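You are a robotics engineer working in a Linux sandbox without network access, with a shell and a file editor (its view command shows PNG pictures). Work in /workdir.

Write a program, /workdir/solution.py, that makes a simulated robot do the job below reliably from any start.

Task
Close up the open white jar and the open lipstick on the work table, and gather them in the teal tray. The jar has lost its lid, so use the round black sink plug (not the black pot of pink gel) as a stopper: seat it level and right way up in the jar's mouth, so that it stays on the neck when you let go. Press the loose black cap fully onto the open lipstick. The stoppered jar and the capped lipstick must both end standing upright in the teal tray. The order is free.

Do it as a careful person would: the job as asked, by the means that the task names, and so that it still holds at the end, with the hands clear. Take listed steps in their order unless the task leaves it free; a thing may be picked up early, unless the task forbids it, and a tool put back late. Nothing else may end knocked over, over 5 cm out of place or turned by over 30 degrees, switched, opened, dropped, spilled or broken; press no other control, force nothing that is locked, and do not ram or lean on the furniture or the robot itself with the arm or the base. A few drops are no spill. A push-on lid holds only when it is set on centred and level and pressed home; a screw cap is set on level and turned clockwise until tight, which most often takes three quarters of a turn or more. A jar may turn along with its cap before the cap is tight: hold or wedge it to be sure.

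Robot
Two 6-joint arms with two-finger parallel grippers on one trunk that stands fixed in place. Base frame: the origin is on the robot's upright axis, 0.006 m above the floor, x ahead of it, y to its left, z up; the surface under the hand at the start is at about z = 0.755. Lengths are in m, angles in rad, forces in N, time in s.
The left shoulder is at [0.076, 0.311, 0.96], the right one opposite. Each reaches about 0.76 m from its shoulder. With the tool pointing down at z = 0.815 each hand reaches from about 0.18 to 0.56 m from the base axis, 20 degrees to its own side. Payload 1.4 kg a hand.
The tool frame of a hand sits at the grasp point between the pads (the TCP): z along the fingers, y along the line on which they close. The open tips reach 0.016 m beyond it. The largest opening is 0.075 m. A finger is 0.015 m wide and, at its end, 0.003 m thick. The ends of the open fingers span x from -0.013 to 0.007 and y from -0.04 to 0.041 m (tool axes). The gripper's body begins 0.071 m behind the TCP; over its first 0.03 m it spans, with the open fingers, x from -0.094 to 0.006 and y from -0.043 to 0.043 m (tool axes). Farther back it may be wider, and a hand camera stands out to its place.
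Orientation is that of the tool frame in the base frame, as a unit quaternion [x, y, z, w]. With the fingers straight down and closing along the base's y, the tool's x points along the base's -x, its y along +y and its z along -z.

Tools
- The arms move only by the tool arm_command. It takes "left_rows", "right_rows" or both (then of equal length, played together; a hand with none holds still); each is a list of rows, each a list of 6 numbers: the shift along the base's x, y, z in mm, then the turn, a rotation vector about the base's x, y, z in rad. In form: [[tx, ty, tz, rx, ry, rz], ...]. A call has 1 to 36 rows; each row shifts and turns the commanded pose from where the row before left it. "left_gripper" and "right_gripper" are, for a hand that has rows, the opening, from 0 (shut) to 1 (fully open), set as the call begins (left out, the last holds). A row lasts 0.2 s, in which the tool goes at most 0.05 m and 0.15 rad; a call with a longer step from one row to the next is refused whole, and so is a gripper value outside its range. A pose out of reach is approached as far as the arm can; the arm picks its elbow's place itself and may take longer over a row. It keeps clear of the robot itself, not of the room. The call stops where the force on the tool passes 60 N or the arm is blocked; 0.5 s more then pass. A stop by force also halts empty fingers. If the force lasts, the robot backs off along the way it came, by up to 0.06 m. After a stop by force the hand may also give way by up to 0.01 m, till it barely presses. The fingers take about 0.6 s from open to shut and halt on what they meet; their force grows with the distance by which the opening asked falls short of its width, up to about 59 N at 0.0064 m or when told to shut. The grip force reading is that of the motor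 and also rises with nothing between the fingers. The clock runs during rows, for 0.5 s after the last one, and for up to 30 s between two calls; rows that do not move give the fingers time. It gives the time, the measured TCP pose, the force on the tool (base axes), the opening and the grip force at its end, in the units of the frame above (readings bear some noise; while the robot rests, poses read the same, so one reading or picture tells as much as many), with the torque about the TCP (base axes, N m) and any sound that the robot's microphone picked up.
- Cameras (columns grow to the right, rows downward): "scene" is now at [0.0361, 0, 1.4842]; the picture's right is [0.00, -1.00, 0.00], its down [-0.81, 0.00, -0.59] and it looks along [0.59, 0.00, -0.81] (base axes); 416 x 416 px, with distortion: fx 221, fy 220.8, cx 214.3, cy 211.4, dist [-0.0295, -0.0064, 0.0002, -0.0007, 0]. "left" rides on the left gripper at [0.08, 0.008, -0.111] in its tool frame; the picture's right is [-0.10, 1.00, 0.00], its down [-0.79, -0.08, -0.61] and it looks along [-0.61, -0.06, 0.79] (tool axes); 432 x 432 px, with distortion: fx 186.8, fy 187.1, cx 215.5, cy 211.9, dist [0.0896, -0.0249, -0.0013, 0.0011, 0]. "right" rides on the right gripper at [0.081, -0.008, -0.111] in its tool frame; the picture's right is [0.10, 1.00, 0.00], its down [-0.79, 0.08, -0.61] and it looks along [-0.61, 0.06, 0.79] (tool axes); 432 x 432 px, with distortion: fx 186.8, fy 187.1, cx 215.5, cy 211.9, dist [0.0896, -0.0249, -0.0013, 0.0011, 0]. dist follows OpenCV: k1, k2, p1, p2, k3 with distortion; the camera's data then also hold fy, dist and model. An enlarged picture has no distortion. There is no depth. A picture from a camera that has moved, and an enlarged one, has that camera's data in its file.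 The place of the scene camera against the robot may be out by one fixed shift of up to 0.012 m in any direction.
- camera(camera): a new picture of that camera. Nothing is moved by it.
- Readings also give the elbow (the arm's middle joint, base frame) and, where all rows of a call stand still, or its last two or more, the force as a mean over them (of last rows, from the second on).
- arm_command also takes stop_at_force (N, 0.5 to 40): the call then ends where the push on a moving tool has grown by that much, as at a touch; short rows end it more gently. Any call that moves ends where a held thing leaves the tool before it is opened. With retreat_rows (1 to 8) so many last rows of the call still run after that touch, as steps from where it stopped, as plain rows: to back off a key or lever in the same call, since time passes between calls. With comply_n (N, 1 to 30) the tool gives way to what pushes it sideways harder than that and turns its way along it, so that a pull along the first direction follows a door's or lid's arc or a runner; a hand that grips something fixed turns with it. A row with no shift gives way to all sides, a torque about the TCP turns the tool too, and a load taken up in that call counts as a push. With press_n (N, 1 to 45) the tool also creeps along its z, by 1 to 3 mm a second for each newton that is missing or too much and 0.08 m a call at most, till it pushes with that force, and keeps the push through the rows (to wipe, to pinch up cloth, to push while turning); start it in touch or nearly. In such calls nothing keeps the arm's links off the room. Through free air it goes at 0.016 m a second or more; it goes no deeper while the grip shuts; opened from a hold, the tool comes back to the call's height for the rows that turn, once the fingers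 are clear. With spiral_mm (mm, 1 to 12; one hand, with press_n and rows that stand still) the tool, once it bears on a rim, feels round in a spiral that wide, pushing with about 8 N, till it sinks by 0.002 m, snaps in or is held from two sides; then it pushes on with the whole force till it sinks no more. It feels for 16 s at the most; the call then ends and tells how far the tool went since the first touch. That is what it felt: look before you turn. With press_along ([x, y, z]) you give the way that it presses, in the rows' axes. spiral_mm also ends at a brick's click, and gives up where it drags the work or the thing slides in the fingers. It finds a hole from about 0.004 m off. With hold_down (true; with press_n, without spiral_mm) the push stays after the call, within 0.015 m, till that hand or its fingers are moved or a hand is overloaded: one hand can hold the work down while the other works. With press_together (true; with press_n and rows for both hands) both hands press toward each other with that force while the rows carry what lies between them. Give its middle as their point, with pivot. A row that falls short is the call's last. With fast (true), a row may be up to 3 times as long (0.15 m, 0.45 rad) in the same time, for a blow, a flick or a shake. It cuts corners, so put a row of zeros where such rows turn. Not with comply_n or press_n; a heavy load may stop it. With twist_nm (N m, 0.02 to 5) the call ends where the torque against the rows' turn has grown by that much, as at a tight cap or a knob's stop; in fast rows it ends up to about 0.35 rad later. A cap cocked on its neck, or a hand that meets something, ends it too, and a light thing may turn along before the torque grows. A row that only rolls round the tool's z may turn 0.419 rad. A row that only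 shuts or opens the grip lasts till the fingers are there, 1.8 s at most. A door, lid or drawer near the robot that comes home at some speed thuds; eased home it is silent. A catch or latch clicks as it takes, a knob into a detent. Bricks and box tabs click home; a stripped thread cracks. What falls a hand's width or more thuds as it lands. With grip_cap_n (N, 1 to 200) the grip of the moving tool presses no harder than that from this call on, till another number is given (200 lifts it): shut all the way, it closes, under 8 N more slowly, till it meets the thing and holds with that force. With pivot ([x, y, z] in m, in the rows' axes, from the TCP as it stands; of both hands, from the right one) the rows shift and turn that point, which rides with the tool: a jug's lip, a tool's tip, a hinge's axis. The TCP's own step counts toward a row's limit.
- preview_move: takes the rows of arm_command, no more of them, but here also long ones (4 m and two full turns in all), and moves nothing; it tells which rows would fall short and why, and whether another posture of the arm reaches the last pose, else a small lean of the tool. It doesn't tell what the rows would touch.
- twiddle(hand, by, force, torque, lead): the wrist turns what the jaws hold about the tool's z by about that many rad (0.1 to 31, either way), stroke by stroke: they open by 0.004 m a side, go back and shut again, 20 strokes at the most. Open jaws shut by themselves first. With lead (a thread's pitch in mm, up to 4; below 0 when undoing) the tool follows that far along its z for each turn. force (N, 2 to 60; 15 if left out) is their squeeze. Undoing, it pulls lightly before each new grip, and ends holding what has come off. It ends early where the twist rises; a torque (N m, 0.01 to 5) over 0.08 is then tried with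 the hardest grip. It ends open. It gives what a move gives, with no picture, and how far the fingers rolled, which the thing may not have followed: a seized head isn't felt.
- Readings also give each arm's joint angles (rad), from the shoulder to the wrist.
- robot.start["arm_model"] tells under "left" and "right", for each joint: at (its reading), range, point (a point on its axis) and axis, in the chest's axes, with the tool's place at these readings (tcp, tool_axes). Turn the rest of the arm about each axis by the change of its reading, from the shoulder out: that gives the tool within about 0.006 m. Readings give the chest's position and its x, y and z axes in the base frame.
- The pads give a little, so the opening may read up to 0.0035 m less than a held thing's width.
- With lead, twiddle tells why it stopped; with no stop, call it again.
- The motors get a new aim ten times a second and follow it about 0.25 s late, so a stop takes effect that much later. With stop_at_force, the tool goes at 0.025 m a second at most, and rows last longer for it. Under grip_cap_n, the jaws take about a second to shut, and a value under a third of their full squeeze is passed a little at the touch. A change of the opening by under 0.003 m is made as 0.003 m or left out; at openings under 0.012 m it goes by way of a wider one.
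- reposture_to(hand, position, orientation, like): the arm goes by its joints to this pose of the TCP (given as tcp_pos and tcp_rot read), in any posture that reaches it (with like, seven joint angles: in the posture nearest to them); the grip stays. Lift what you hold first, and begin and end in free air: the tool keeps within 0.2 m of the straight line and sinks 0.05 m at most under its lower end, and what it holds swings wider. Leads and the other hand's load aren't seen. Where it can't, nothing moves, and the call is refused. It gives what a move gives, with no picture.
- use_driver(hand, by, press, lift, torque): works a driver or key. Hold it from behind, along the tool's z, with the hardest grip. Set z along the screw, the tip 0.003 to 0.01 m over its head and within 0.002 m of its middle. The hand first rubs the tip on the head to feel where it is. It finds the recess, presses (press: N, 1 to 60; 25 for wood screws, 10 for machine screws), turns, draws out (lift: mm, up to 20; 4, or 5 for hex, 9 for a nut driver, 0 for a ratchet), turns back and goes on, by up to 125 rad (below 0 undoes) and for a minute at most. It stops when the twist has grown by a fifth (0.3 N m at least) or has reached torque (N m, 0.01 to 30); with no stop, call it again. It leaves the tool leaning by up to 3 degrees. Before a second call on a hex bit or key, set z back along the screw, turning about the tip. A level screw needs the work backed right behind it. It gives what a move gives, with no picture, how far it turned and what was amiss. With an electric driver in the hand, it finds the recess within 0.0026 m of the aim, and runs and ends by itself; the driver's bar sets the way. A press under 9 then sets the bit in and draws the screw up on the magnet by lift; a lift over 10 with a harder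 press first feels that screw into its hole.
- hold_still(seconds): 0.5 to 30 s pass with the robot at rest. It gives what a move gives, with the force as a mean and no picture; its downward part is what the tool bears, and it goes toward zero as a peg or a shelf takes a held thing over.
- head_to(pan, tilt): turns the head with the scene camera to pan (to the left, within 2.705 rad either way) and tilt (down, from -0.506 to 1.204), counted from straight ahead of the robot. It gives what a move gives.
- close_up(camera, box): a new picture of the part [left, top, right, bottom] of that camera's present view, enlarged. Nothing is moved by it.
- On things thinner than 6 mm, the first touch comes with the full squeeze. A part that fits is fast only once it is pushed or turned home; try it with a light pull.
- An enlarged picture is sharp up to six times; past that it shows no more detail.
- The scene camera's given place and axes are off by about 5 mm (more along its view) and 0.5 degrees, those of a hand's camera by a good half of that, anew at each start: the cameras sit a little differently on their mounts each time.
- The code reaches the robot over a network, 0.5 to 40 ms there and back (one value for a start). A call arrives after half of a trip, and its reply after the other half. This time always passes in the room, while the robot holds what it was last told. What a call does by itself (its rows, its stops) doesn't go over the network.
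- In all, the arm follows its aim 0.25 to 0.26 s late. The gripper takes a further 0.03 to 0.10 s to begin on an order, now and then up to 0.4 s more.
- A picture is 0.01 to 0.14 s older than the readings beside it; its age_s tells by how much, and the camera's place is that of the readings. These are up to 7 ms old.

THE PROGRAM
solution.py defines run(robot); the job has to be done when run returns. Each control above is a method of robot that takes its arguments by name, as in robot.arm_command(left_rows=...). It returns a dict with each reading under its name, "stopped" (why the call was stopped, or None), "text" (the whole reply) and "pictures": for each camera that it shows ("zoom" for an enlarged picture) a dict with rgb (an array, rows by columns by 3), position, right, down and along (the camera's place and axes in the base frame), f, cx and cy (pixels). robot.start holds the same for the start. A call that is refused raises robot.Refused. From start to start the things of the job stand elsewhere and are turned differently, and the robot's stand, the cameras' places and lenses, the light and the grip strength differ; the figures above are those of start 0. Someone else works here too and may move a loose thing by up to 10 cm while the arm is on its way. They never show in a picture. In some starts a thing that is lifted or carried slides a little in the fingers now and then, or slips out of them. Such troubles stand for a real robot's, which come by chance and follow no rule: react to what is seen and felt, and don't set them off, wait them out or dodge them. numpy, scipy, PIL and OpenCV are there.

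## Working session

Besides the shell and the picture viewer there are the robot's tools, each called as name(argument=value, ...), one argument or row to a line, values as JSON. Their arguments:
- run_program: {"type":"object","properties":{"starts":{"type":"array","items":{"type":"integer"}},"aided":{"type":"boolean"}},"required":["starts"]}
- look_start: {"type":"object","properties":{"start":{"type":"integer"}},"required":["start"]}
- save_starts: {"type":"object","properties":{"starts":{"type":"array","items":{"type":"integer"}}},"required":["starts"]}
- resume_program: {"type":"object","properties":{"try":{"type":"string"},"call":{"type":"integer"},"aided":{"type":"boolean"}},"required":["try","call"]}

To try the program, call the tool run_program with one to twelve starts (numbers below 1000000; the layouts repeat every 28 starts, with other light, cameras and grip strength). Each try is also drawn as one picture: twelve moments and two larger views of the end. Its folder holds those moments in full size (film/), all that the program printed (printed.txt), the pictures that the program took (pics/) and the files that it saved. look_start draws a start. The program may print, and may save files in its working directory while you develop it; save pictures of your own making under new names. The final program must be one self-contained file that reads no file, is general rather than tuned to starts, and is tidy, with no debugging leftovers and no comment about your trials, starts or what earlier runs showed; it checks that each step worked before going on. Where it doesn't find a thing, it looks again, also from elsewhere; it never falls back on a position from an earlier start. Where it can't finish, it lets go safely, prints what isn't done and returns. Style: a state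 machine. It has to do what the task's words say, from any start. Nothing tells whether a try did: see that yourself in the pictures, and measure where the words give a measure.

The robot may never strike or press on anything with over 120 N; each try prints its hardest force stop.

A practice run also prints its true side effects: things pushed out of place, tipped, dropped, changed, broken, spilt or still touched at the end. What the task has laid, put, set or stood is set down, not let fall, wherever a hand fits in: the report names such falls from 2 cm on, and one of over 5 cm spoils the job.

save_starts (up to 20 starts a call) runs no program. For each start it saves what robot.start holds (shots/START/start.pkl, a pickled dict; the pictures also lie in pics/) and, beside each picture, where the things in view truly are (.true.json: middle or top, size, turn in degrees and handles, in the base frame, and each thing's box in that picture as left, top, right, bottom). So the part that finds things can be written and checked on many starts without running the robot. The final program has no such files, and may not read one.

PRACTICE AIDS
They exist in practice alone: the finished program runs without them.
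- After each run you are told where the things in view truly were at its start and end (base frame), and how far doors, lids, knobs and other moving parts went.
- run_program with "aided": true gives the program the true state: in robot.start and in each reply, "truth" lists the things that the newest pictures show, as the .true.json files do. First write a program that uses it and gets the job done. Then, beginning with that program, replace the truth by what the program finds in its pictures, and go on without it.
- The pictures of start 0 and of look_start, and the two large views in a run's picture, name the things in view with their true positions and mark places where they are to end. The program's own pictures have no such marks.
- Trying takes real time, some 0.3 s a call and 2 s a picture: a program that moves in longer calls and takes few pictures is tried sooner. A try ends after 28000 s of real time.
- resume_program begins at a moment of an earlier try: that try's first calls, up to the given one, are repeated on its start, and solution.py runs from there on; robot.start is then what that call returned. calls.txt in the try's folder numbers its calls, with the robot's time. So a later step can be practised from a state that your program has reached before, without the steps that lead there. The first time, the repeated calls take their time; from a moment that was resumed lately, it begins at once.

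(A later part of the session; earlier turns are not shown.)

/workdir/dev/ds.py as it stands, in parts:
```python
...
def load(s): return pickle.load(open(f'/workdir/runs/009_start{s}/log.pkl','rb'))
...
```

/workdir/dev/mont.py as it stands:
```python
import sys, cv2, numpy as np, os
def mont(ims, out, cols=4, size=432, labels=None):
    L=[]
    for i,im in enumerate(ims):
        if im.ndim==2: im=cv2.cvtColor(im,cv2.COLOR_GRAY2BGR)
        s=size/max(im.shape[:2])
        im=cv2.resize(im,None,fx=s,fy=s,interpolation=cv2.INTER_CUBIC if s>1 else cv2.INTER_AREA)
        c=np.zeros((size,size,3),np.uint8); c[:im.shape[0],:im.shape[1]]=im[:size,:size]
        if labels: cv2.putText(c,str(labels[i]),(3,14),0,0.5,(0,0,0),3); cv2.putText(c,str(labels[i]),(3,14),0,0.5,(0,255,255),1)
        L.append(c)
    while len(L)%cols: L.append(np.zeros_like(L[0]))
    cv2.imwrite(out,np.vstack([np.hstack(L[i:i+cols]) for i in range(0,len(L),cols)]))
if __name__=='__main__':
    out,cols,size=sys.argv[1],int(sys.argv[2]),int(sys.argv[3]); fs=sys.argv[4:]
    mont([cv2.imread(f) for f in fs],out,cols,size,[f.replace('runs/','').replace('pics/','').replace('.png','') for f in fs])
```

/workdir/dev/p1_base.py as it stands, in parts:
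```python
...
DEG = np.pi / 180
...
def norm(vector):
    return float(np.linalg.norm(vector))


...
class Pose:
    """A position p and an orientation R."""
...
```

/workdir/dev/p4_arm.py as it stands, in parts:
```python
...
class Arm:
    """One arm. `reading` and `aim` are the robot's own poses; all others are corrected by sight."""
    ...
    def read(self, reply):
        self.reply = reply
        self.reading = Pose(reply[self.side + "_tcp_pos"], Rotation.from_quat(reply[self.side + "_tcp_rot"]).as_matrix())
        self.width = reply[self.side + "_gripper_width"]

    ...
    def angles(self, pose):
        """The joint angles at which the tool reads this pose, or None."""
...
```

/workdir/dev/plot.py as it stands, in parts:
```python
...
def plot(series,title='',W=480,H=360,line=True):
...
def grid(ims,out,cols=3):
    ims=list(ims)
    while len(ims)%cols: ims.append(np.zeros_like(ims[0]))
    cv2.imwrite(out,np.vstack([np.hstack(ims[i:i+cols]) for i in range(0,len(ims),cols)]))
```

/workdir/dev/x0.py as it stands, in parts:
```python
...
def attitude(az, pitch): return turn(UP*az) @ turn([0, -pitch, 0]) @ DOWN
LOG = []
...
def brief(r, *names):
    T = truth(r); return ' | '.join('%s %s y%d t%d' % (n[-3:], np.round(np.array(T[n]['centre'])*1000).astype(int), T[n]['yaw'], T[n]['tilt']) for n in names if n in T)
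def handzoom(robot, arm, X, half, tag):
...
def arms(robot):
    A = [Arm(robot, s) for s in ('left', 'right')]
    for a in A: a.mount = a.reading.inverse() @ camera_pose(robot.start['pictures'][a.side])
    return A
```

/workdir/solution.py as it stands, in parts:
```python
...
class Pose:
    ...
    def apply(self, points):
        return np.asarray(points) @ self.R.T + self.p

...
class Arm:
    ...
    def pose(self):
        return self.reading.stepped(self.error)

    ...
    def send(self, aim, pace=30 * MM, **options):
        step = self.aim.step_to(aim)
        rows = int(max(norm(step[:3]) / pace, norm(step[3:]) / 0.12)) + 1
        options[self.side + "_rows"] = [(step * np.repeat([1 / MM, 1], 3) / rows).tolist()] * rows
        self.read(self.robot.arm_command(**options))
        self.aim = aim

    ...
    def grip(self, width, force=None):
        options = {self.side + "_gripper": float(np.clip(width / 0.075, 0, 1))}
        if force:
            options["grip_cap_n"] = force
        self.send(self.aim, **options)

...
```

View /tmp/m.png

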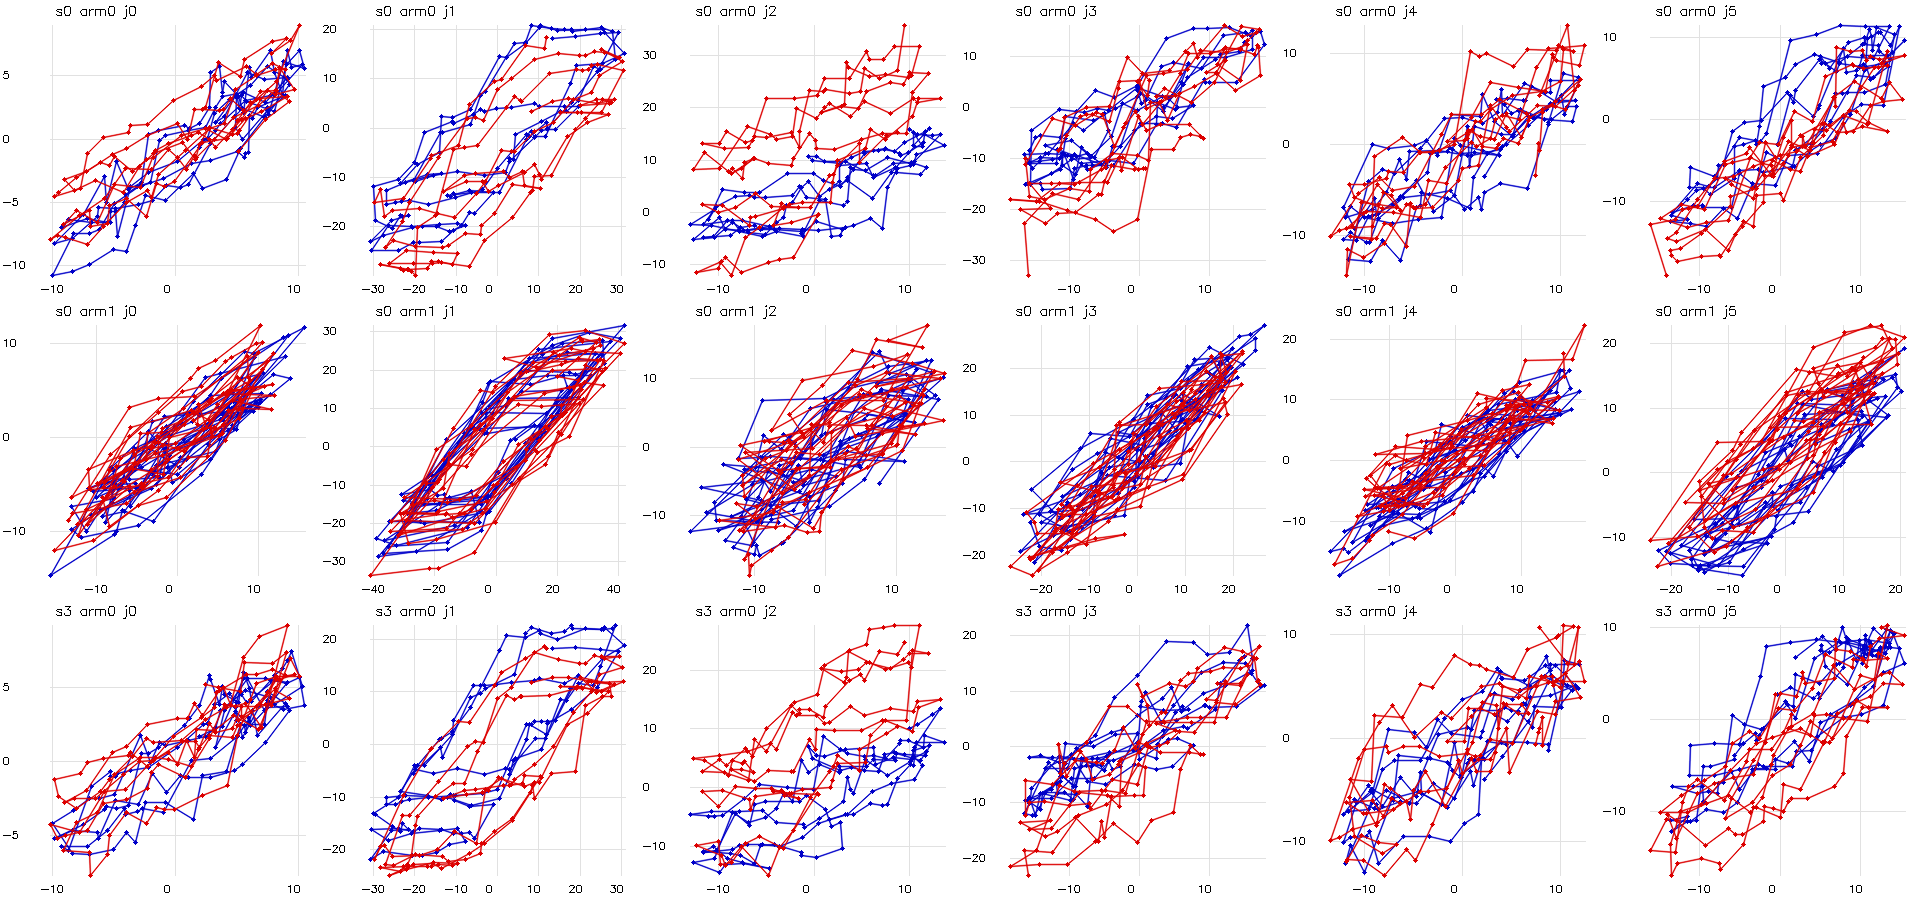

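```bash
cd /workdir && cat > /tmp/a.py <<'EOF'
import sys; sys.path.insert(0,'dev')
from plot import *
from ds import *
exec(open('dev/x0.py').read())
class Rb: start=pickle.load(open('shots/0/start.pkl','rb'))
A=Arm(Rb,'left'); P0=Pose([0.45,0.2,0.93],attitude(-10*DEG,25*DEG)); q0=A.angles(P0)
ims=[];E={}
for s in (0,3):
    D=np.load(f'runs/011_start{s}/out.npy')
    E[s]=D[:,0]*1000
t=np.arange(260)
for j in range(6):
    ims.append(plot([(t[:90],E[0][:90,0,j]),(t[:90],E[0][:90,1,j]),(t[:90],E[3][:90,1,j]),(t[:90],E[0][:90,2,j])],f'j{j} cmd, s0, s3, s0 read',900,300))
grid(ims,'/tmp/m.png',2)
EOF
python3 /tmp/a.py
```

```text
(no output)
```

View /tmp/m.png

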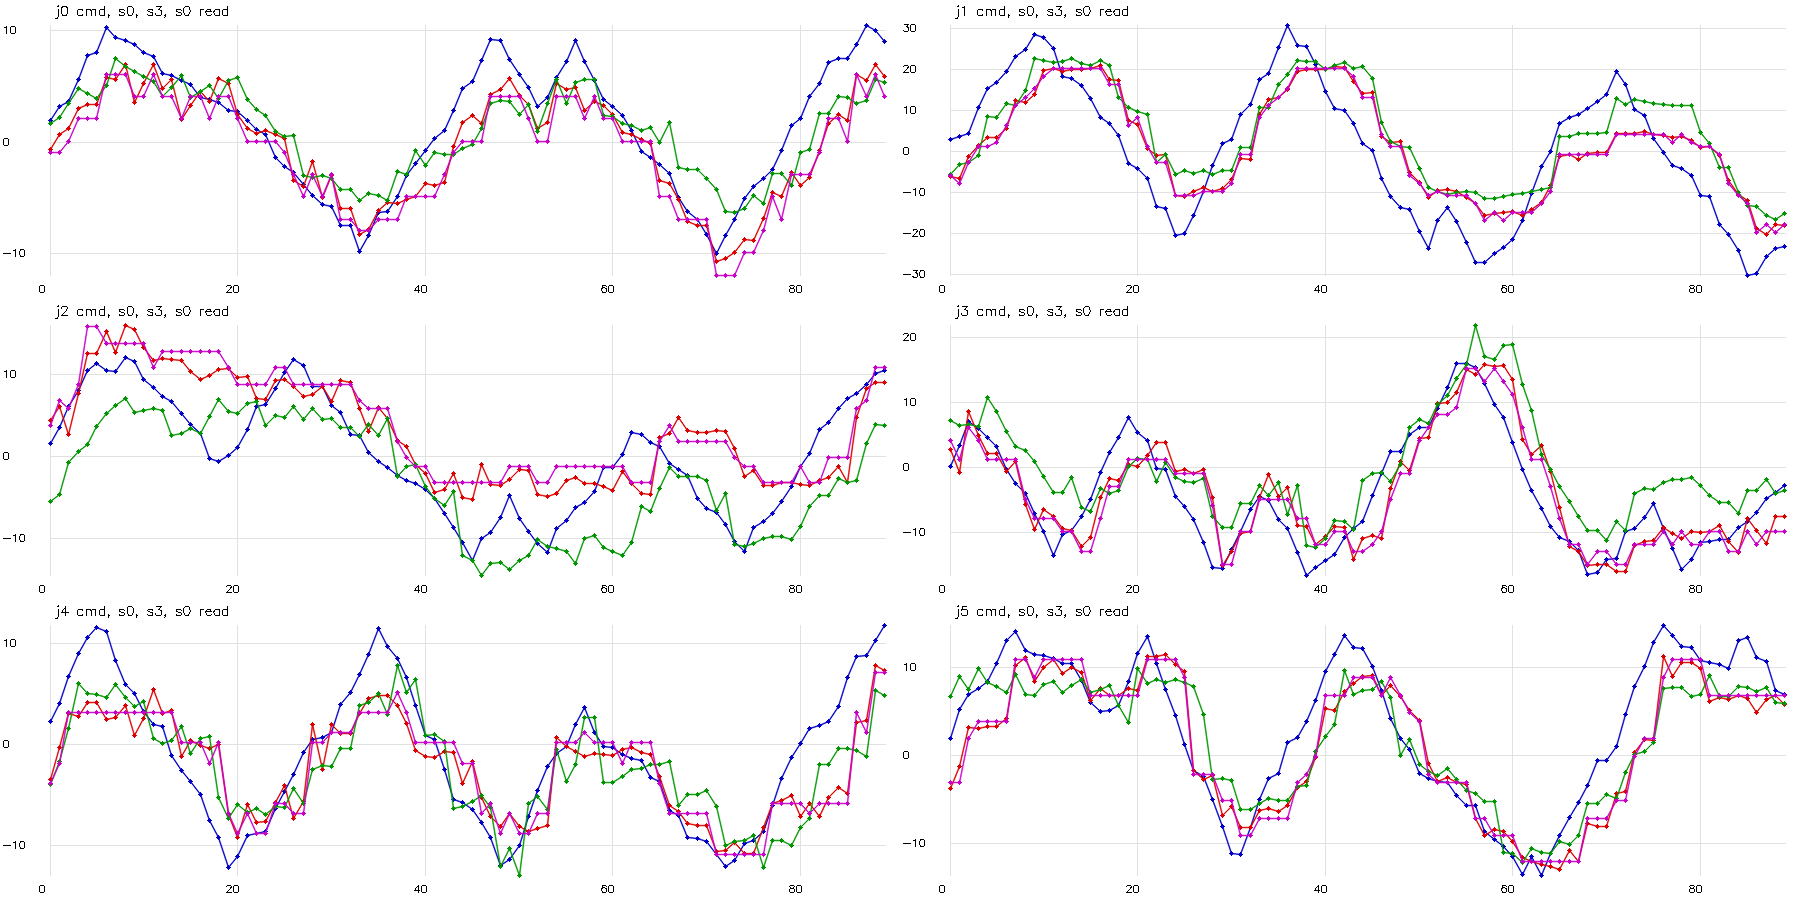

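```bash
cd /workdir && sed -n '28,52p' runs/010_start0/calls.txt | cut -c1-150; cat > dev/x3.py <<'EOF'
def run(robot):
    N = ('lipstick cap', 'lipstick')
    def go(tag, d, n=1, **kw):
        r = robot.arm_command(left_rows=[[*map(float, np.array(d)/n), 0, 0, 0]]*n, **kw)
        print(tag, np.array(r['left_tcp_pos'])*1000, r['left_contact_force'], brief(r, *N), r.get('heard', ''), r['stopped'] or ''); return r
    for k in range(26): go('down', [-0.5, 0, -2])
EOF
cat dev/p[1-4]_*.py dev/x0.py dev/x3.py > solution.py
```

```text
28 25.6 s arm_command
29 26.4 s arm_command
30 27.1 s arm_command
31 27.8 s arm_command
32 28.6 s arm_command
33 29.3 s arm_command
34 30.1 s arm_command
35 30.8 s arm_command
36 31.5 s arm_command
37 32.3 s arm_command
38 33.0 s arm_command
39 33.8 s arm_command
40 34.5 s arm_command
41 35.2 s arm_command
42 35.3 s close_up
43 35.3 s close_up
44 36.5 s arm_command
45 38.0 s arm_command
46 39.5 s arm_command
47 41.5 s arm_command
48 43.0 s arm_command
49 44.8 s arm_command
50 46.5 s arm_command
51 46.5 s close_up
52 46.5 s close_up
```

resume_program(
  try="010_start0",
  call=41,
  aided=true,
)

```text
start 0: the program ran to its end; ended at 55 s after 26 calls; force stops 0; side effects: tray lipstick/cap is still touched; picture: runs/012_start0/film.png
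truly, at the start (base frame, m): lipstick middle [0.432, 0.224, 0.787], turned 86.0 degrees; nail remover jar middle [0.5, -0.078, 0.794], turned 0.0 degrees; teal sorting tray top [0.369, 0.026, 0.758], turned 73.0 degrees; plug middle [0.409, -0.215, 0.768], turned -96.0 degrees; sorting tray middle [0.369, 0.026, 0.764], turned 73.0 degrees; settled polish bottle middle [0.565, -0.15, 0.791], turned -95.0 degrees; settled polish bottle middle [0.561, -0.2, 0.791], turned -95.0 degrees; settled polish bottle middle [0.569, -0.101, 0.791], turned -95.0 degrees; filled resin mould middle [0.586, -0.012, 0.761], turned 93.0 degrees; lipstick cap middle [0.44, 0.17, 0.776], turned 85.0 degrees; badge blank middle [0.561, -0.336, 0.758], turned -95.0 degrees; remover tin lid middle [0.662, -0.188, 0.779], turned to -0.0 degrees (shut 0.0, open 105.0); polish remover tin middle [0.663, -0.188, 0.764], turned -95.0 degrees; used tip bar middle [0.576, 0.11, 0.763], turned 91.0 degrees; electric nail file switch middle [0.671, -0.038, 0.783], slid to 0.0 (shut 0.0, open 0.012); badge blank middle [0.555, -0.41, 0.758], turned -95.0 degrees
truly, at the end (base frame, m): lipstick middle [0.455, 0.22, 0.787], turned 87.0 degrees; nail remover jar middle [0.5, -0.078, 0.794], turned 0.0 degrees; teal sorting tray top [0.369, 0.026, 0.758], turned 73.0 degrees; plug middle [0.409, -0.215, 0.768], turned -96.0 degrees; lipstick cap middle [0.455, 0.22, 0.807], turned 85.0 degrees; sorting tray middle [0.369, 0.026, 0.764], turned 73.0 degrees; bare tip bar middle [0.585, 0.224, 0.763], turned 85.0 degrees; used tip bar middle [0.576, 0.11, 0.763], turned 91.0 degrees; bare tip bar middle [0.63, 0.221, 0.763], turned 88.0 degrees; painted tip bar middle [0.594, 0.339, 0.763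], turned 79.0 degrees; used tip bar middle [0.621, 0.106, 0.763], turned 94.0 degrees; painted tip bar middle [0.639, 0.335, 0.763], turned 82.0 degrees; filled resin mould middle [0.586, -0.012, 0.761], turned 93.0 degrees; gel brush middle [0.687, 0.211, 0.76], turned 89.0 degrees; settled polish bottle middle [0.569, -0.101, 0.791], turned -95.0 degrees; settled polish bottle middle [0.565, -0.15, 0.791], turned -95.0 degrees
truly, parts that move: remover tin lid turns from 0 (shut) to 105 (open) degrees: -0 at the start, -0 to -0 on the way, -0 at the end; electric nail file switch slides from 0 (shut) to 12 (open) mm: 0 at the start, 0 to 0 on the way, 0 at the end
833.8] [-1.7, -0.1, 4.3] cap [433 223 823] y86 t1 | ick [433 224 788] y86 t0  
down [435.4 225.2 834.1] [-5.9, 0.0, 4.8] cap [434 223 823] y86 t2 | ick [434 224 788] y86 t2  
down [437.9 225.8 834.1] [-2.3, 0.5, 4.1] cap [437 223 823] y85 t2 | ick [436 224 788] y86 t6  
down [431.  227.2 822.4] [1.0, 0.1, 1.3] cap [430 225 811] y85 t0 | ick [430 224 788] y86 t4  
down [430.3 227.2 820.9] [-0.9, -0.4, 2.2] cap [429 225 809] y85 t0 | ick [429 225 788] y87 t4  
down [430.8 227.3 819.6] [0.3, -0.5, 1.9] cap [430 225 808] y85 t0 | ick [430 225 788] y87 t0  
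down [432.3 227.  819.3] [0.7, 0.3, 2.8] cap [431 225 808] y85 t1 | ick [431 224 787] y87 t0  
down [432.4 226.9 819. ] [0.9, -0.3, 5.2] cap [431 224 808] y85 t1 | ick [431 224 787] y87 t0  
down [432.5 226.8 819. ] [-0.2, -1.1, 5.2] cap [431 224 808] y85 t1 | ick [431 224 787] y87 t0  
down [432.2 226.2 817.8] [0.5, 0.3, 8.1] cap [431 224 807] y85 t1 | ick [432 224 788] y87 t0 snap 
down [432.4 226.4 817.9] [-0.5, 0.0, 8.6] cap [431 224 807] y85 t1 | ick [432 224 788] y87 t0  
down [432.5 226.4 817.8] [0.9, -0.1, 8.9] cap [432 224 807] y85 t1 | ick [432 224 788] y87 t0  
down [433.  226.  817.5] [0.0, -0.4, 11.6] cap [432 224 807] y85 t1 | ick [432 224 787] y87 t0  
down [433.5 226.  817.3] [0.3, -0.7, 12.6] cap [432 224 807] y85 t1 | ick [433 224 787] y87 t0  
down [434.3 225.8 817.5] [-1.6, -0.8, 12.3] cap [433 224 807] y85 t1 | ick [434 224 787] y87 t0  
down [435.2 225.5 817.3] [-1.6, 0.2, 13.0] cap [434 224 807] y85 t1 | ick [435 224 787] y87 t0  
down [436.1 225.2 816.8] [-4.2, 1.1, 13.5] cap [435 224 807] y85 t1 | ick [436 223 787] y87 t0  
down [437.4 224.9 816.5] [-1.9, 0.0, 14.6] cap [437 223 807] y85 t1 | ick [437 223 787] y87 t0  
down [441.8 224.3 816.2] [-3.3, -0.5, 13.5] cap [441 223 807] y85 t1 | ick [441 222 788] y87 t0  
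down [442.6 224.6 816.2] [-2.9, 0.4, 14.6] cap [442 223 807] y85 t1 | ick [442 222 787] y87 t0  
down [443.7 223.9 815.9] [-2.9, 0.7, 14.6] cap [443 222 807] y85 t1 | ick [443 222 787] y87 t0  
down [446.3 222.8 815.3] [-4.3, 0.4, 16.9] cap [446 222 807] y85 t1 | ick [446 222 787] y87 t0  
down [449.1 223.1 815.3] [-3.1, -0.1, 15.9] cap [448 221 807] y85 t1 | ick [448 221 788] y87 t0  
down [449.7 223.1 814.9] [-3.5, 0.2, 16.4] cap [449 221 807] y85 t1 | ick [449 221 788] y87 t0  
down [453.3 222.1 814.4] [-3.0, -0.1, 17.3] cap [452 221 807] y85 t1 | ick [453 221 788] y87 t0  
down [455.3 221.1 814.4] [-3.8, 1.4, 17.3] cap [455 220 807] y85 t1 | ick [455 220 787] y87 t0
```

```bash
cd /workdir
cat > /tmp/a.py <<'EOF'
import json,glob,numpy as np
names={}
for s in range(28):
    T=[]
    for f in glob.glob(f'shots/{s}/pics/*.true.json')+glob.glob(f'shots/{s}/*.true.json'):
        d=json.load(open(f)); d=d if isinstance(d,list) else d.get('things',d)
        T+=[t for t in d if 'size' in t and 'centre' in t]
    D={t['name']:t for t in T}; own=['lipstick','lipstick cap','plug','nail remover jar','sorting tray']
    P={n:np.array(D[n]['centre'][:2]) for n in own if n in D}
    out=[]
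    for a,b in ((1,0),(0,4),(3,4),(2,4)):
        if own[a] not in P or own[b] not in P: out.append('?'); continue
        pts=np.linspace(P[own[a]],P[own[b]],30); best=(9,'',0)
        for t in T:
            if t['name'] in own or t['size'][2]<0.022: continue
            c,sn=np.cos(np.radians(t['yaw'])),np.sin(np.radians(t['yaw']))
            l=(pts-t['centre'][:2])@np.array([[c,-sn],[sn,c]])
            d=np.linalg.norm(np.maximum(np.abs(l)-np.array(t['size'][:2])/2,0),axis=1).min()
            best=min(best,(d,t['name'][-8:],t['size'][2]))
        out.append('%3d %s'%(best[0]*1000,best[1]))
    for t in T: names[t['name']]=t['size']
    print(s,' '.join('%s(%d,%d)'%(n[-3:],*(P[n]*100)) for n in P),out)
print({k:[int(x*1000) for x in v] for k,v in names.items()})
EOF
python3 /tmp/a.py
```

```text
0 ick(43,22) cap(44,17) lug(40,-21) jar(50,-7) ray(36,2) ['279 h bottle', '216 h bottle', ' 55 h bottle', '135 h bottle']
1 ick(47,3) cap(42,15) lug(30,-16) jar(48,-12) ray(32,0) ['147 h bottle', '147 h bottle', ' 47 h bottle', '218 h bottle']
2 ick(36,15) cap(41,19) lug(38,-12) jar(48,-4) ray(35,2) ['279 h bottle', '237 h bottle', ' 94 h bottle', '209 h bottle']
3 ick(50,19) cap(43,23) lug(48,-11) jar(52,-2) ray(38,8) ['212 h bottle', '204 h bottle', ' 78 h bottle', '125 h bottle']
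4 ick(51,3) cap(42,14) lug(43,-18) jar(46,-8) ray(31,-5) ['146 h bottle', '142 h bottle', ' 75 h bottle', ' 96 h bottle']
5 ick(48,23) cap(44,16) lug(37,-26) jar(45,-8) ray(33,0) ['280 h bottle', '231 h bottle', ' 95 h bottle', '179 h bottle']
6 ick(38,10) cap(45,15) lug(40,-20) jar(47,-6) ray(33,-2) ['270 h bottle', '234 h bottle', ' 89 h bottle', '139 h bottle']
7 ick(39,16) cap(43,17) lug(41,-20) jar(52,-10) ray(39,0) ['279 h bottle', '203 h bottle', ' 60 h bottle', '181 h bottle']
8 ick(50,4) cap(46,17) lug(34,-15) jar(44,-13) ray(36,2) ['148 h bottle', '148 h bottle', '126 h bottle', '221 h bottle']
9 ick(51,17) cap(45,18) lug(48,-15) jar(52,1) ray(41,2) ['244 h bottle', '202 h bottle', '103 h bottle', '122 h bottle']
10 ick(49,16) cap(45,12) lug(34,-16) jar(50,-10) ray(37,-1) ['279 h bottle', '236 h bottle', ' 84 h bottle', '233 h bottle']
11 ick(52,25) cap(48,19) lug(43,-19) jar(54,-11) ray(41,-6) ['279 h bottle', '189 h bottle', ' 74 h bottle', '178 h bottle']
12 ick(53,16) lug(41,-14) jar(49,-7) ray(32,-2) ['?', '232 h bottle', ' 82 h bottle', ' 91 h bottle']
13 ick(54,17) cap(45,20) lug(47,-13) jar(51,3) ray(39,0) ['219 h bottle', '185 h bottle', '109 h bottle', '149 h bottle']
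14 ick(44,5) cap(45,11) lug(41,-18) jar(52,-10) ray(38,-4) ['230 h bottle', '215 h bottle', ' 61 h bottle', '160 h bottle']
15 ick(43,10) cap(39,20) lug(31,-12) jar(49,-8) ray(30,6) ['180 h bottle', '180 h bottle', ' 57 h bottle', '241 h bottle']
16 ick(49,3) cap(45,15) lug(37,-15) jar(49,-11) ray(35,-1) ['154 h bottle', '154 h bottle', ' 72 h bottle', '189 h bottle']
17 ick(38,0) cap(42,7) lug(32,-26) jar(46,-19) ray(32,-11) ['230 h bottle', '213 h bottle', ' 57 h bottle', '190 h bottle']
18 ick(51,23) cap(43,21) lug(48,-11) jar(50,0) ray(36,4) ['258 h bottle', '220 h bottle', ' 92 h bottle', '119 h bottle']
19 ick(44,19) cap(39,19) lug(31,-18) jar(48,-6) ray(33,6) ['248 h bottle', '226 h bottle', ' 74 h bottle', '225 h bottle']
20 ick(50,7) cap(44,17) lug(38,-20) jar(48,-1) ray(37,0) ['159 h bottle', '159 h bottle', '107 h bottle', '188 h bottle']
21 ick(40,29) cap(42,24) lug(39,-11) jar(51,-7) ray(35,10) ['280 h bottle', '237 h bottle', ' 68 h bottle', '189 h bottle']
22 ick(48,11) cap(43,15) lug(41,-24) jar(46,-4) ray(34,1) ['220 h bottle', '211 h bottle', '104 h bottle', '129 h bottle']
23 ick(40,12) cap(44,13) lug(33,-24) jar(39,-14) ray(36,-2) ['279 h bottle', '230 h bottle', '179 h bottle', '222 h bottle']
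24 ick(46,20) cap(38,22) lug(35,-15) jar(48,0) ray(31,6) ['219 h bottle', '202 h bottle', ' 60 h bottle', '198 h bottle']
25 ick(44,13) cap(48,10) lug(44,-22) jar(50,-12) ray(36,-5) ['278 h bottle', '249 h bottle', ' 94 h bottle', '141 h bottle']
26 ick(40,26) cap(42,20) lug(38,-9) jar(51,2) ray(37,4) ['279 h bottle', '210 h bottle', ' 78 h bottle', '190 h bottle']
27 ick(56,19) cap(48,12) lug(45,-26) jar(51,-5) ray(37,2) ['279 h bottle', '268 h bottle', '114 h bottle', '156 h bottle']
{'lipstick': [19, 19, 66], 'nail remover jar': [56, 56, 80], 'plug': [48, 48, 27], 'sorting tray': [150, 110, 20], 'settled polish bottle': [30, 30, 74], 'filled resin mould': [70, 50, 14], 'lipstick cap': [20, 20, 44], 'badge blank': [56, 56, 8], 'polish remover tin': [72, 72, 20], 'used tip bar': [92, 26, 18], 'bare tip bar': [92, 26, 18], 'painted tip bar': [92, 26, 18], 'silver ring': [26, 25, 8], 'gel brush': [140, 10, 12]}
```

```bash
cd /workdir && cat dev/dims3.py; cat > dev/x4.py <<'EOF'
def run(robot):
    A = arms(robot)
    for a, s in zip(A, (1, -1)):
        a.send(Pose([0.40, 0.38*s, 0.86], attitude(0, 15*DEG)))
        for w, half in ((0.07, 66), (0.03, 60)):
            a.grip(w); handzoom(robot, a, a.pose.apply([0, 0, 0]), half, 'fingers')
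    pickle.dump(LOG, open('log.pkl', 'wb'))
EOF
cat dev/p[1-4]_*.py dev/x0.py dev/x4.py > solution.py
```

```text
import sys,json; sys.path.insert(0,'dev')
from ds import *
cv2.setNumThreads(1)
def fingers(p,w):
    secs=[(16,-3,p[0],p[1]),(p[2],-4,p[3],p[4]),(p[5],p[6],p[7],p[8]),(-40,p[9],p[10],p[11])]
    parts=[]
    for sg in (1,-1):
        for ss in (secs[:3],secs[2:]):
            parts.append(('black',np.array([[x,sg*(w*500+y),z] for z,xa,xb,t in ss for x,y in ((xa,0),(xb,0),(xb,t),(xa,t))])*MM))
    return Shape('f',parts,['black'])
p0=np.array([3,1.5,13,3,3,-15,-15,2,8,-32,0,22.])
D=[]
MOUNT={}
for s in range(28):
    d=pickle.load(open(f'shots/{s}/start.pkl','rb'))
    for h in ('left','right'):
        c=d['pictures'][h]; tcp=Pose(d[h+'_tcp_pos'],Rotation.from_quat(d[h+'_tcp_rot']).as_matrix()); m=tcp.inverse()@campose(c)
        if s==0: MOUNT[h]=m
        if s<3: print(m.p*1000,turn_vector(m.R)/DEG,c['f'])
        K=np.array([[c['f'],0,c['cx']],[0,c['fy'],c['cy']],[0,0,1]]); K2=np.array([[300,0,150],[0,300,265],[0,0,1.]])
        mx,my=cv2.initUndistortRectifyMap(K,c['dist'],None,K2,(300,300),cv2.CV_32F)
        v=View(dict(rgb=cv2.remap(c['rgb'],mx,my,cv2.INTER_CUBIC),f=300,cx=150,cy=265),Pose(),m,slack())
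        b=Body(fingers(p0,.075),Pose(),slack(3,3)); fit([v],[b],6*MM); fit([v],[b],3*MM)
        if b.match>0.7: D.append(([(v,.075)],b.pose,1))
print(len(D))
for h,fs in (('left',(('016',.075),('019',.0192))),('right',(('017',.075),('020',.02)))):
    V=[]
    for f,w in fs:
        pic=json.load(open(f'runs/005_start0/pics/{f}_zoom.json')); pic['rgb']=cv2.imread(f'runs/005_start0/pics/{f}_zoom.png')[...,::-1]
        V.append((View(pic,Pose(),MOUNT[h],slack()),w))
    b=Body(fingers(p0,.075),Pose(),slack(3,3)); fit([V[0][0]],[b],6*MM); D.append((V,b.pose,6))
def cost(p,sig,keep=False):
    c=0;n=0;ims=[]
    for i,(V,bp,w) in enumerate(D):
        for k,(v,o) in enumerate(V):
            b=Body(fingers(p,o),bp,slack(2,2) if k==0 else slack()); tr=fit([v],[b],1.5*MM*sig); bp=b.pose
            e=Edges(v,b,layers(v,[b]),paint(layers(v,[b]),(v.size,v.size)),int(3*sig)+2)
            g,t=e.misses(2*sig); c-=w*np.mean((t>0.1)*np.exp(-0.5*(g/sig)**2)); n+=w
            if keep and (w>1 or i<1): ims.append(overlay(v,tr))
        if keep: D[i]=(V,bp,w)
    if keep: mont(ims,'v/a.png',5,320)
    return c/n
p=p0.copy()
for sig,h in ((4,1.5),(3,1),(2,1),(1.5,.6),(1.2,.4),(1,.3),(.8,.2)):
    cost(p,sig,True); c=cost(p,sig)
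    for i in range(len(p)):
        for sg in (1,-1):
            ok=False
            for k in range(4):
                q=p.copy(); q[i]+=sg*h; cq=cost(q,sig)
                if cq<c-2e-4: p,c,ok=q,cq,True
                else: break
            if ok: break
cost(p,.8,True); O=np.array([d[1].p for d in D])*1000
print(p,c,O.mean(0),O.std(0),O[-2:])
```

run_program(
  starts=[0,1,2,4,6,10],
  aided=true,
)

```text
start 0: the program ran to its end; ended at 9 s after 10 calls; force stops 0; side effects: none; picture: runs/013_start0/film.png
truly, at the start (base frame, m): lipstick middle [0.432, 0.224, 0.787], turned 86.0 degrees; nail remover jar middle [0.5, -0.078, 0.794], turned 0.0 degrees; teal sorting tray top [0.369, 0.026, 0.758], turned 73.0 degrees; plug middle [0.409, -0.215, 0.768], turned -96.0 degrees; sorting tray middle [0.369, 0.026, 0.764], turned 73.0 degrees; settled polish bottle middle [0.565, -0.15, 0.791], turned -95.0 degrees; settled polish bottle middle [0.561, -0.2, 0.791], turned -95.0 degrees; settled polish bottle middle [0.569, -0.101, 0.791], turned -95.0 degrees; filled resin mould middle [0.586, -0.012, 0.761], turned 93.0 degrees; lipstick cap middle [0.44, 0.17, 0.776], turned 85.0 degrees; badge blank middle [0.561, -0.336, 0.758], turned -95.0 degrees; remover tin lid middle [0.662, -0.188, 0.779], turned to -0.0 degrees (shut 0.0, open 105.0); polish remover tin middle [0.663, -0.188, 0.764], turned -95.0 degrees; used tip bar middle [0.576, 0.11, 0.763], turned 91.0 degrees; electric nail file switch middle [0.671, -0.038, 0.783], slid to 0.0 (shut 0.0, open 0.012); badge blank middle [0.555, -0.41, 0.758], turned -95.0 degrees
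truly, at the end (base frame, m): lipstick middle [0.432, 0.224, 0.787], turned 86.0 degrees; nail remover jar middle [0.5, -0.078, 0.794], turned 0.0 degrees; teal sorting tray top [0.369, 0.026, 0.758], turned 73.0 degrees; plug middle [0.409, -0.215, 0.768], turned -96.0 degrees; badge blank middle [0.555, -0.41, 0.758], turned -95.0 degrees; badge blank middle [0.561, -0.336, 0.758], turned -95.0 degrees; painted tip bar middle [0.594, 0.339, 0.763], turned 79.0 degrees; silver ring middle [0.547, -0.51, 0.758], turned 85.0 degrees; badge blank middle [0.567, -0.261, 0.758], turned -95.0 degrees; lipstick cap middle [0.44, 0.17, 0.776], turned 85.0 degrees; settled polish bottle middle [0.561, -0.2, 0.791], turned -95.0 degrees; bare tip bar middle [0.585, 0.224, 0.763], turned 85.0 degrees; painted tip bar middle [0.639, 0.335, 0.763], turned 82.0 degrees; silver bangle middle [0.541, -0.585, 0.76], turned 85.0 degrees; settled polish bottle middle [0.565, -0.15, 0.791], turned -95.0 degrees; bare tip bar middle [0.63, 0.221, 0.763], turned 88.0 degrees
truly, parts that move: remover tin lid turns from 0 (shut) to 105 (open) degrees: -0 at the start, -0 to -0 on the way, -0 at the end; electric nail file switch slides from 0 (shut) to 12 (open) mm: 0 at the start, 0 to 0 on the way, 0 at the end

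start 1: the program ran to its end; ended at 9 s after 10 calls; force stops 0; side effects: none; picture: runs/013_start1/film.png
truly, at the start (base frame, m): lipstick middle [0.478, 0.034, 0.788], turned 129.0 degrees; nail remover jar middle [0.481, -0.127, 0.795], turned 6.0 degrees; teal sorting tray top [0.324, -0.007, 0.758], turned -132.0 degrees; plug middle [0.304, -0.162, 0.768], turned -119.0 degrees; lipstick cap middle [0.427, 0.156, 0.777], turned 83.0 degrees; sorting tray middle [0.324, -0.007, 0.765], turned -132.0 degrees; used tip bar middle [0.56, 0.09, 0.764], turned 89.0 degrees; settled polish bottle middle [0.534, -0.219, 0.792], turned -97.0 degrees; settled polish bottle middle [0.539, -0.17, 0.792], turned -97.0 degrees; settled polish bottle middle [0.545, -0.12, 0.792], turned -97.0 degrees; bare tip bar middle [0.573, 0.204, 0.764], turned 83.0 degrees; used tip bar middle [0.604, 0.084, 0.764], turned 92.0 degrees; badge blank middle [0.537, -0.28, 0.759], turned -97.0 degrees; filled resin mould middle [0.566, -0.032, 0.762], turned 91.0 degrees; bare tip bar middle [0.618, 0.199, 0.764], turned 86.0 degrees; badge blank middle [0.528, -0.355, 0.759], turned -97.0 degrees
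truly, at the end (base frame, m): lipstick middle [0.478, 0.034, 0.788], turned 129.0 degrees; nail remover jar middle [0.481, -0.127, 0.795], turned 6.0 degrees; teal sorting tray top [0.324, -0.007, 0.758], turned -132.0 degrees; plug middle [0.304, -0.162, 0.768], turned -119.0 degrees; badge blank middle [0.528, -0.355, 0.759], turned -97.0 degrees; badge blank middle [0.519, -0.429, 0.759], turned -97.0 degrees; badge blank middle [0.537, -0.28, 0.759], turned -97.0 degrees; silver ring middle [0.508, -0.529, 0.759], turned 83.0 degrees; settled polish bottle middle [0.534, -0.219, 0.792], turned -97.0 degrees; painted tip bar middle [0.587, 0.318, 0.764], turned 77.0 degrees; lipstick cap middle [0.427, 0.156, 0.777], turned 83.0 degrees; settled polish bottle middle [0.539, -0.17, 0.792], turned -97.0 degrees; painted tip bar middle [0.631, 0.313, 0.764], turned 80.0 degrees; bare tip bar middle [0.573, 0.204, 0.764], turned 83.0 degrees; silver bangle middle [0.499, -0.603, 0.761], turned 83.0 degrees; ultrasonic cleaner start button middle [0.68, -0.408, 0.796], slid to -0.0 (shut 0.0, open 0.002)
truly, parts that move: ultrasonic cleaner start button slides from 0 (shut) to 2 (open) mm: -0 at the start, -0 to -0 on the way, -0 at the end

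start 2: the program ran to its end; ended at 9 s after 10 calls; force stops 0; side effects: none; picture: runs/013_start2/film.png
truly, at the start (base frame, m): lipstick middle [0.36, 0.157, 0.784], turned -19.0 degrees; nail remover jar middle [0.485, -0.045, 0.791], turned -9.0 degrees; teal sorting tray top [0.35, 0.028, 0.754], turned 6.0 degrees; plug middle [0.38, -0.12, 0.764], turned -36.0 degrees; lipstick cap middle [0.416, 0.192, 0.773], turned 97.0 degrees; sorting tray middle [0.35, 0.028, 0.761], turned 6.0 degrees; settled polish bottle middle [0.603, -0.097, 0.788], turned -83.0 degrees; settled polish bottle middle [0.609, -0.147, 0.788], turned -83.0 degrees; settled polish bottle middle [0.596, -0.048, 0.788], turned -83.0 degrees; used tip bar middle [0.561, 0.16, 0.76], turned 103.0 degrees; bare tip bar middle [0.547, 0.274, 0.76], turned 97.0 degrees; badge blank middle [0.626, -0.205, 0.755], turned -83.0 degrees; used tip bar middle [0.606, 0.165, 0.76], turned 106.0 degrees; filled resin mould middle [0.595, 0.043, 0.758], turned 105.0 degrees; bare tip bar middle [0.592, 0.279, 0.76], turned 100.0 degrees; badge blank middle [0.635, -0.28, 0.755], turned -83.0 degrees
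truly, at the end (base frame, m): lipstick middle [0.36, 0.157, 0.784], turned -19.0 degrees; nail remover jar middle [0.485, -0.045, 0.791], turned -9.0 degrees; teal sorting tray top [0.35, 0.028, 0.754], turned 6.0 degrees; plug middle [0.38, -0.12, 0.764], turned -36.0 degrees; painted tip bar middle [0.533, 0.388, 0.76], turned 91.0 degrees; painted tip bar middle [0.577, 0.393, 0.76], turned 94.0 degrees; lipstick cap middle [0.416, 0.192, 0.773], turned 97.0 degrees; bare tip bar middle [0.547, 0.274, 0.76], turned 97.0 degrees; bare tip bar middle [0.592, 0.279, 0.76], turned 100.0 degrees; gel pot middle [0.633, 0.431, 0.762], turned 97.0 degrees; badge blank middle [0.644, -0.354, 0.755], turned -83.0 degrees; badge blank middle [0.635, -0.28, 0.755], turned -83.0 degrees; silver ring middle [0.656, -0.453, 0.755], turned 97.0 degrees; gel brush middle [0.65, 0.282, 0.756], turned 101.0 degrees; used tip bar middle [0.561, 0.16, 0.76], turned 103.0 degrees; badge blank middle [0.626, -0.205, 0.755], turned -83.0 degrees

start 4: the program ran to its end; ended at 9 s after 10 calls; force stops 0; side effects: none; picture: runs/013_start4/film.png
truly, at the start (base frame, m): lipstick middle [0.511, 0.036, 0.789], turned -112.0 degrees; nail remover jar middle [0.467, -0.081, 0.796], turned -160.0 degrees; teal sorting tray top [0.31, -0.053, 0.76], turned -80.0 degrees; plug middle [0.434, -0.185, 0.77], turned -45.0 degrees; lipstick cap middle [0.426, 0.149, 0.778], turned 85.0 degrees; sorting tray middle [0.31, -0.053, 0.766], turned -80.0 degrees; used tip bar middle [0.561, 0.086, 0.765], turned 91.0 degrees; bare tip bar middle [0.572, 0.2, 0.765], turned 85.0 degrees; settled polish bottle middle [0.547, -0.174, 0.793], turned -95.0 degrees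; settled polish bottle middle [0.551, -0.124, 0.793], turned -95.0 degrees; settled polish bottle middle [0.542, -0.224, 0.793], turned -95.0 degrees; used tip bar middle [0.606, 0.082, 0.765], turned 94.0 degrees; filled resin mould middle [0.57, -0.036, 0.763], turned 93.0 degrees; bare tip bar middle [0.616, 0.196, 0.765], turned 88.0 degrees; badge blank middle [0.546, -0.284, 0.76], turned -95.0 degrees; painted tip bar middle [0.582, 0.315, 0.765], turned 79.0 degrees
truly, at the end (base frame, m): lipstick middle [0.511, 0.036, 0.789], turned -112.0 degrees; nail remover jar middle [0.467, -0.081, 0.796], turned -160.0 degrees; teal sorting tray top [0.31, -0.053, 0.76], turned -80.0 degrees; plug middle [0.434, -0.185, 0.77], turned -45.0 degrees; badge blank middle [0.539, -0.359, 0.76], turned -95.0 degrees; badge blank middle [0.532, -0.434, 0.76], turned -95.0 degrees; badge blank middle [0.546, -0.284, 0.76], turned -95.0 degrees; painted tip bar middle [0.582, 0.315, 0.765], turned 79.0 degrees; silver ring middle [0.523, -0.533, 0.76], turned 85.0 degrees; settled polish bottle middle [0.542, -0.224, 0.793], turned -95.0 degrees; lipstick cap middle [0.426, 0.149, 0.778], turned 85.0 degrees; painted tip bar middle [0.627, 0.311, 0.765], turned 82.0 degrees; settled polish bottle middle [0.547, -0.174, 0.793], turned -95.0 degrees; bare tip bar middle [0.572, 0.2, 0.765], turned 85.0 degrees; silver bangle middle [0.516, -0.608, 0.762], turned 85.0 degrees; bare tip bar middle [0.616, 0.196, 0.765], turned 88.0 degrees

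start 6: the program ran to its end; ended at 10 s after 10 calls; force stops 0; side effects: none; picture: runs/013_start6/film.png
truly, at the start (base frame, m): lipstick middle [0.384, 0.107, 0.801], turned 134.0 degrees; nail remover jar middle [0.478, -0.063, 0.808], turned -66.0 degrees; teal sorting tray top [0.336, -0.026, 0.771], turned -95.0 degrees; plug middle [0.406, -0.201, 0.782], turned 78.0 degrees; lipstick cap middle [0.454, 0.159, 0.79], turned 83.0 degrees; sorting tray middle [0.336, -0.026, 0.778], turned -95.0 degrees; used tip bar middle [0.588, 0.092, 0.777], turned 89.0 degrees; bare tip bar middle [0.601, 0.207, 0.777], turned 83.0 degrees; settled polish bottle middle [0.566, -0.167, 0.805], turned -97.0 degrees; settled polish bottle middle [0.572, -0.117, 0.805], turned -97.0 degrees; settled polish bottle middle [0.56, -0.217, 0.805], turned -97.0 degrees; used tip bar middle [0.632, 0.087, 0.777], turned 92.0 degrees; filled resin mould middle [0.593, -0.029, 0.775], turned 91.0 degrees; bare tip bar middle [0.646, 0.201, 0.777], turned 86.0 degrees; painted tip bar middle [0.615, 0.321, 0.777], turned 77.0 degrees; badge blank middle [0.563, -0.277, 0.772], turned -97.0 degrees
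truly, at the end (base frame, m): lipstick middle [0.384, 0.107, 0.801], turned 134.0 degrees; nail remover jar middle [0.478, -0.063, 0.808], turned -66.0 degrees; teal sorting tray top [0.336, -0.026, 0.771], turned -95.0 degrees; plug middle [0.406, -0.201, 0.782], turned 78.0 degrees; badge blank middle [0.545, -0.426, 0.772], turned -97.0 degrees; badge blank middle [0.554, -0.352, 0.772], turned -97.0 degrees; badge blank middle [0.563, -0.277, 0.772], turned -97.0 degrees; silver ring middle [0.533, -0.526, 0.772], turned 83.0 degrees; lipstick cap middle [0.454, 0.159, 0.79], turned 83.0 degrees; settled polish bottle middle [0.56, -0.217, 0.805], turned -97.0 degrees; painted tip bar middle [0.615, 0.321, 0.777], turned 77.0 degrees; silver bangle middle [0.524, -0.6, 0.774], turned 83.0 degrees; settled polish bottle middle [0.566, -0.167, 0.805], turned -97.0 degrees; bare tip bar middle [0.601, 0.207, 0.777], turned 83.0 degrees; painted tip bar middle [0.66, 0.315, 0.777], turned 80.0 degrees; ultrasonic cleaner start button middle [0.706, -0.405, 0.809], slid to -0.0 (shut 0.0, open 0.002)
truly, parts that move: ultrasonic cleaner start button slides from 0 (shut) to 2 (open) mm: -0 at the start, -0 to -0 on the way, -0 at the end

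start 10: the program ran to its end; ended at 8 s after 10 calls; force stops 0; side effects: none; picture: runs/013_start10/film.png
truly, at the start (base frame, m): lipstick middle [0.498, 0.169, 0.796], turned -41.0 degrees; nail remover jar middle [0.508, -0.102, 0.803], turned -97.0 degrees; teal sorting tray top [0.374, -0.019, 0.767], turned 124.0 degrees; plug middle [0.34, -0.168, 0.777], turned -127.0 degrees; sorting tray middle [0.374, -0.019, 0.773], turned 124.0 degrees; settled polish bottle middle [0.604, -0.185, 0.8], turned -91.0 degrees; settled polish bottle middle [0.605, -0.135, 0.8], turned -91.0 degrees; settled polish bottle middle [0.604, -0.235, 0.8], turned -91.0 degrees; lipstick cap middle [0.457, 0.126, 0.785], turned 89.0 degrees; filled resin mould middle [0.616, -0.046, 0.77], turned 97.0 degrees; badge blank middle [0.613, -0.296, 0.767], turned -91.0 degrees; painted tip bar middle [0.599, 0.305, 0.772], turned 83.0 degrees; badge blank middle [0.613, -0.371, 0.767], turned -91.0 degrees; used tip bar middle [0.597, 0.075, 0.772], turned 95.0 degrees
truly, at the end (base frame, m): lipstick middle [0.498, 0.169, 0.796], turned -41.0 degrees; nail remover jar middle [0.508, -0.102, 0.803], turned -97.0 degrees; teal sorting tray top [0.374, -0.019, 0.767], turned 124.0 degrees; plug middle [0.34, -0.168, 0.777], turned -127.0 degrees; painted tip bar middle [0.599, 0.305, 0.772], turned 83.0 degrees; badge blank middle [0.613, -0.371, 0.767], turned -91.0 degrees; badge blank middle [0.612, -0.446, 0.767], turned -91.0 degrees; badge blank middle [0.613, -0.296, 0.767], turned -91.0 degrees; settled polish bottle middle [0.604, -0.235, 0.8], turned -91.0 degrees; lipstick cap middle [0.457, 0.126, 0.785], turned 89.0 degrees;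 painted tip bar middle [0.644, 0.304, 0.772], turned 86.0 degrees; bare tip bar middle [0.598, 0.19, 0.772], turned 89.0 degrees; silver ring middle [0.611, -0.546, 0.767], turned 89.0 degrees; settled polish bottle middle [0.604, -0.185, 0.8], turned -91.0 degrees; gel pot middle [0.704, 0.334, 0.774], turned 89.0 degrees; bare tip bar middle [0.643, 0.189, 0.772], turned 92.0 degrees
```

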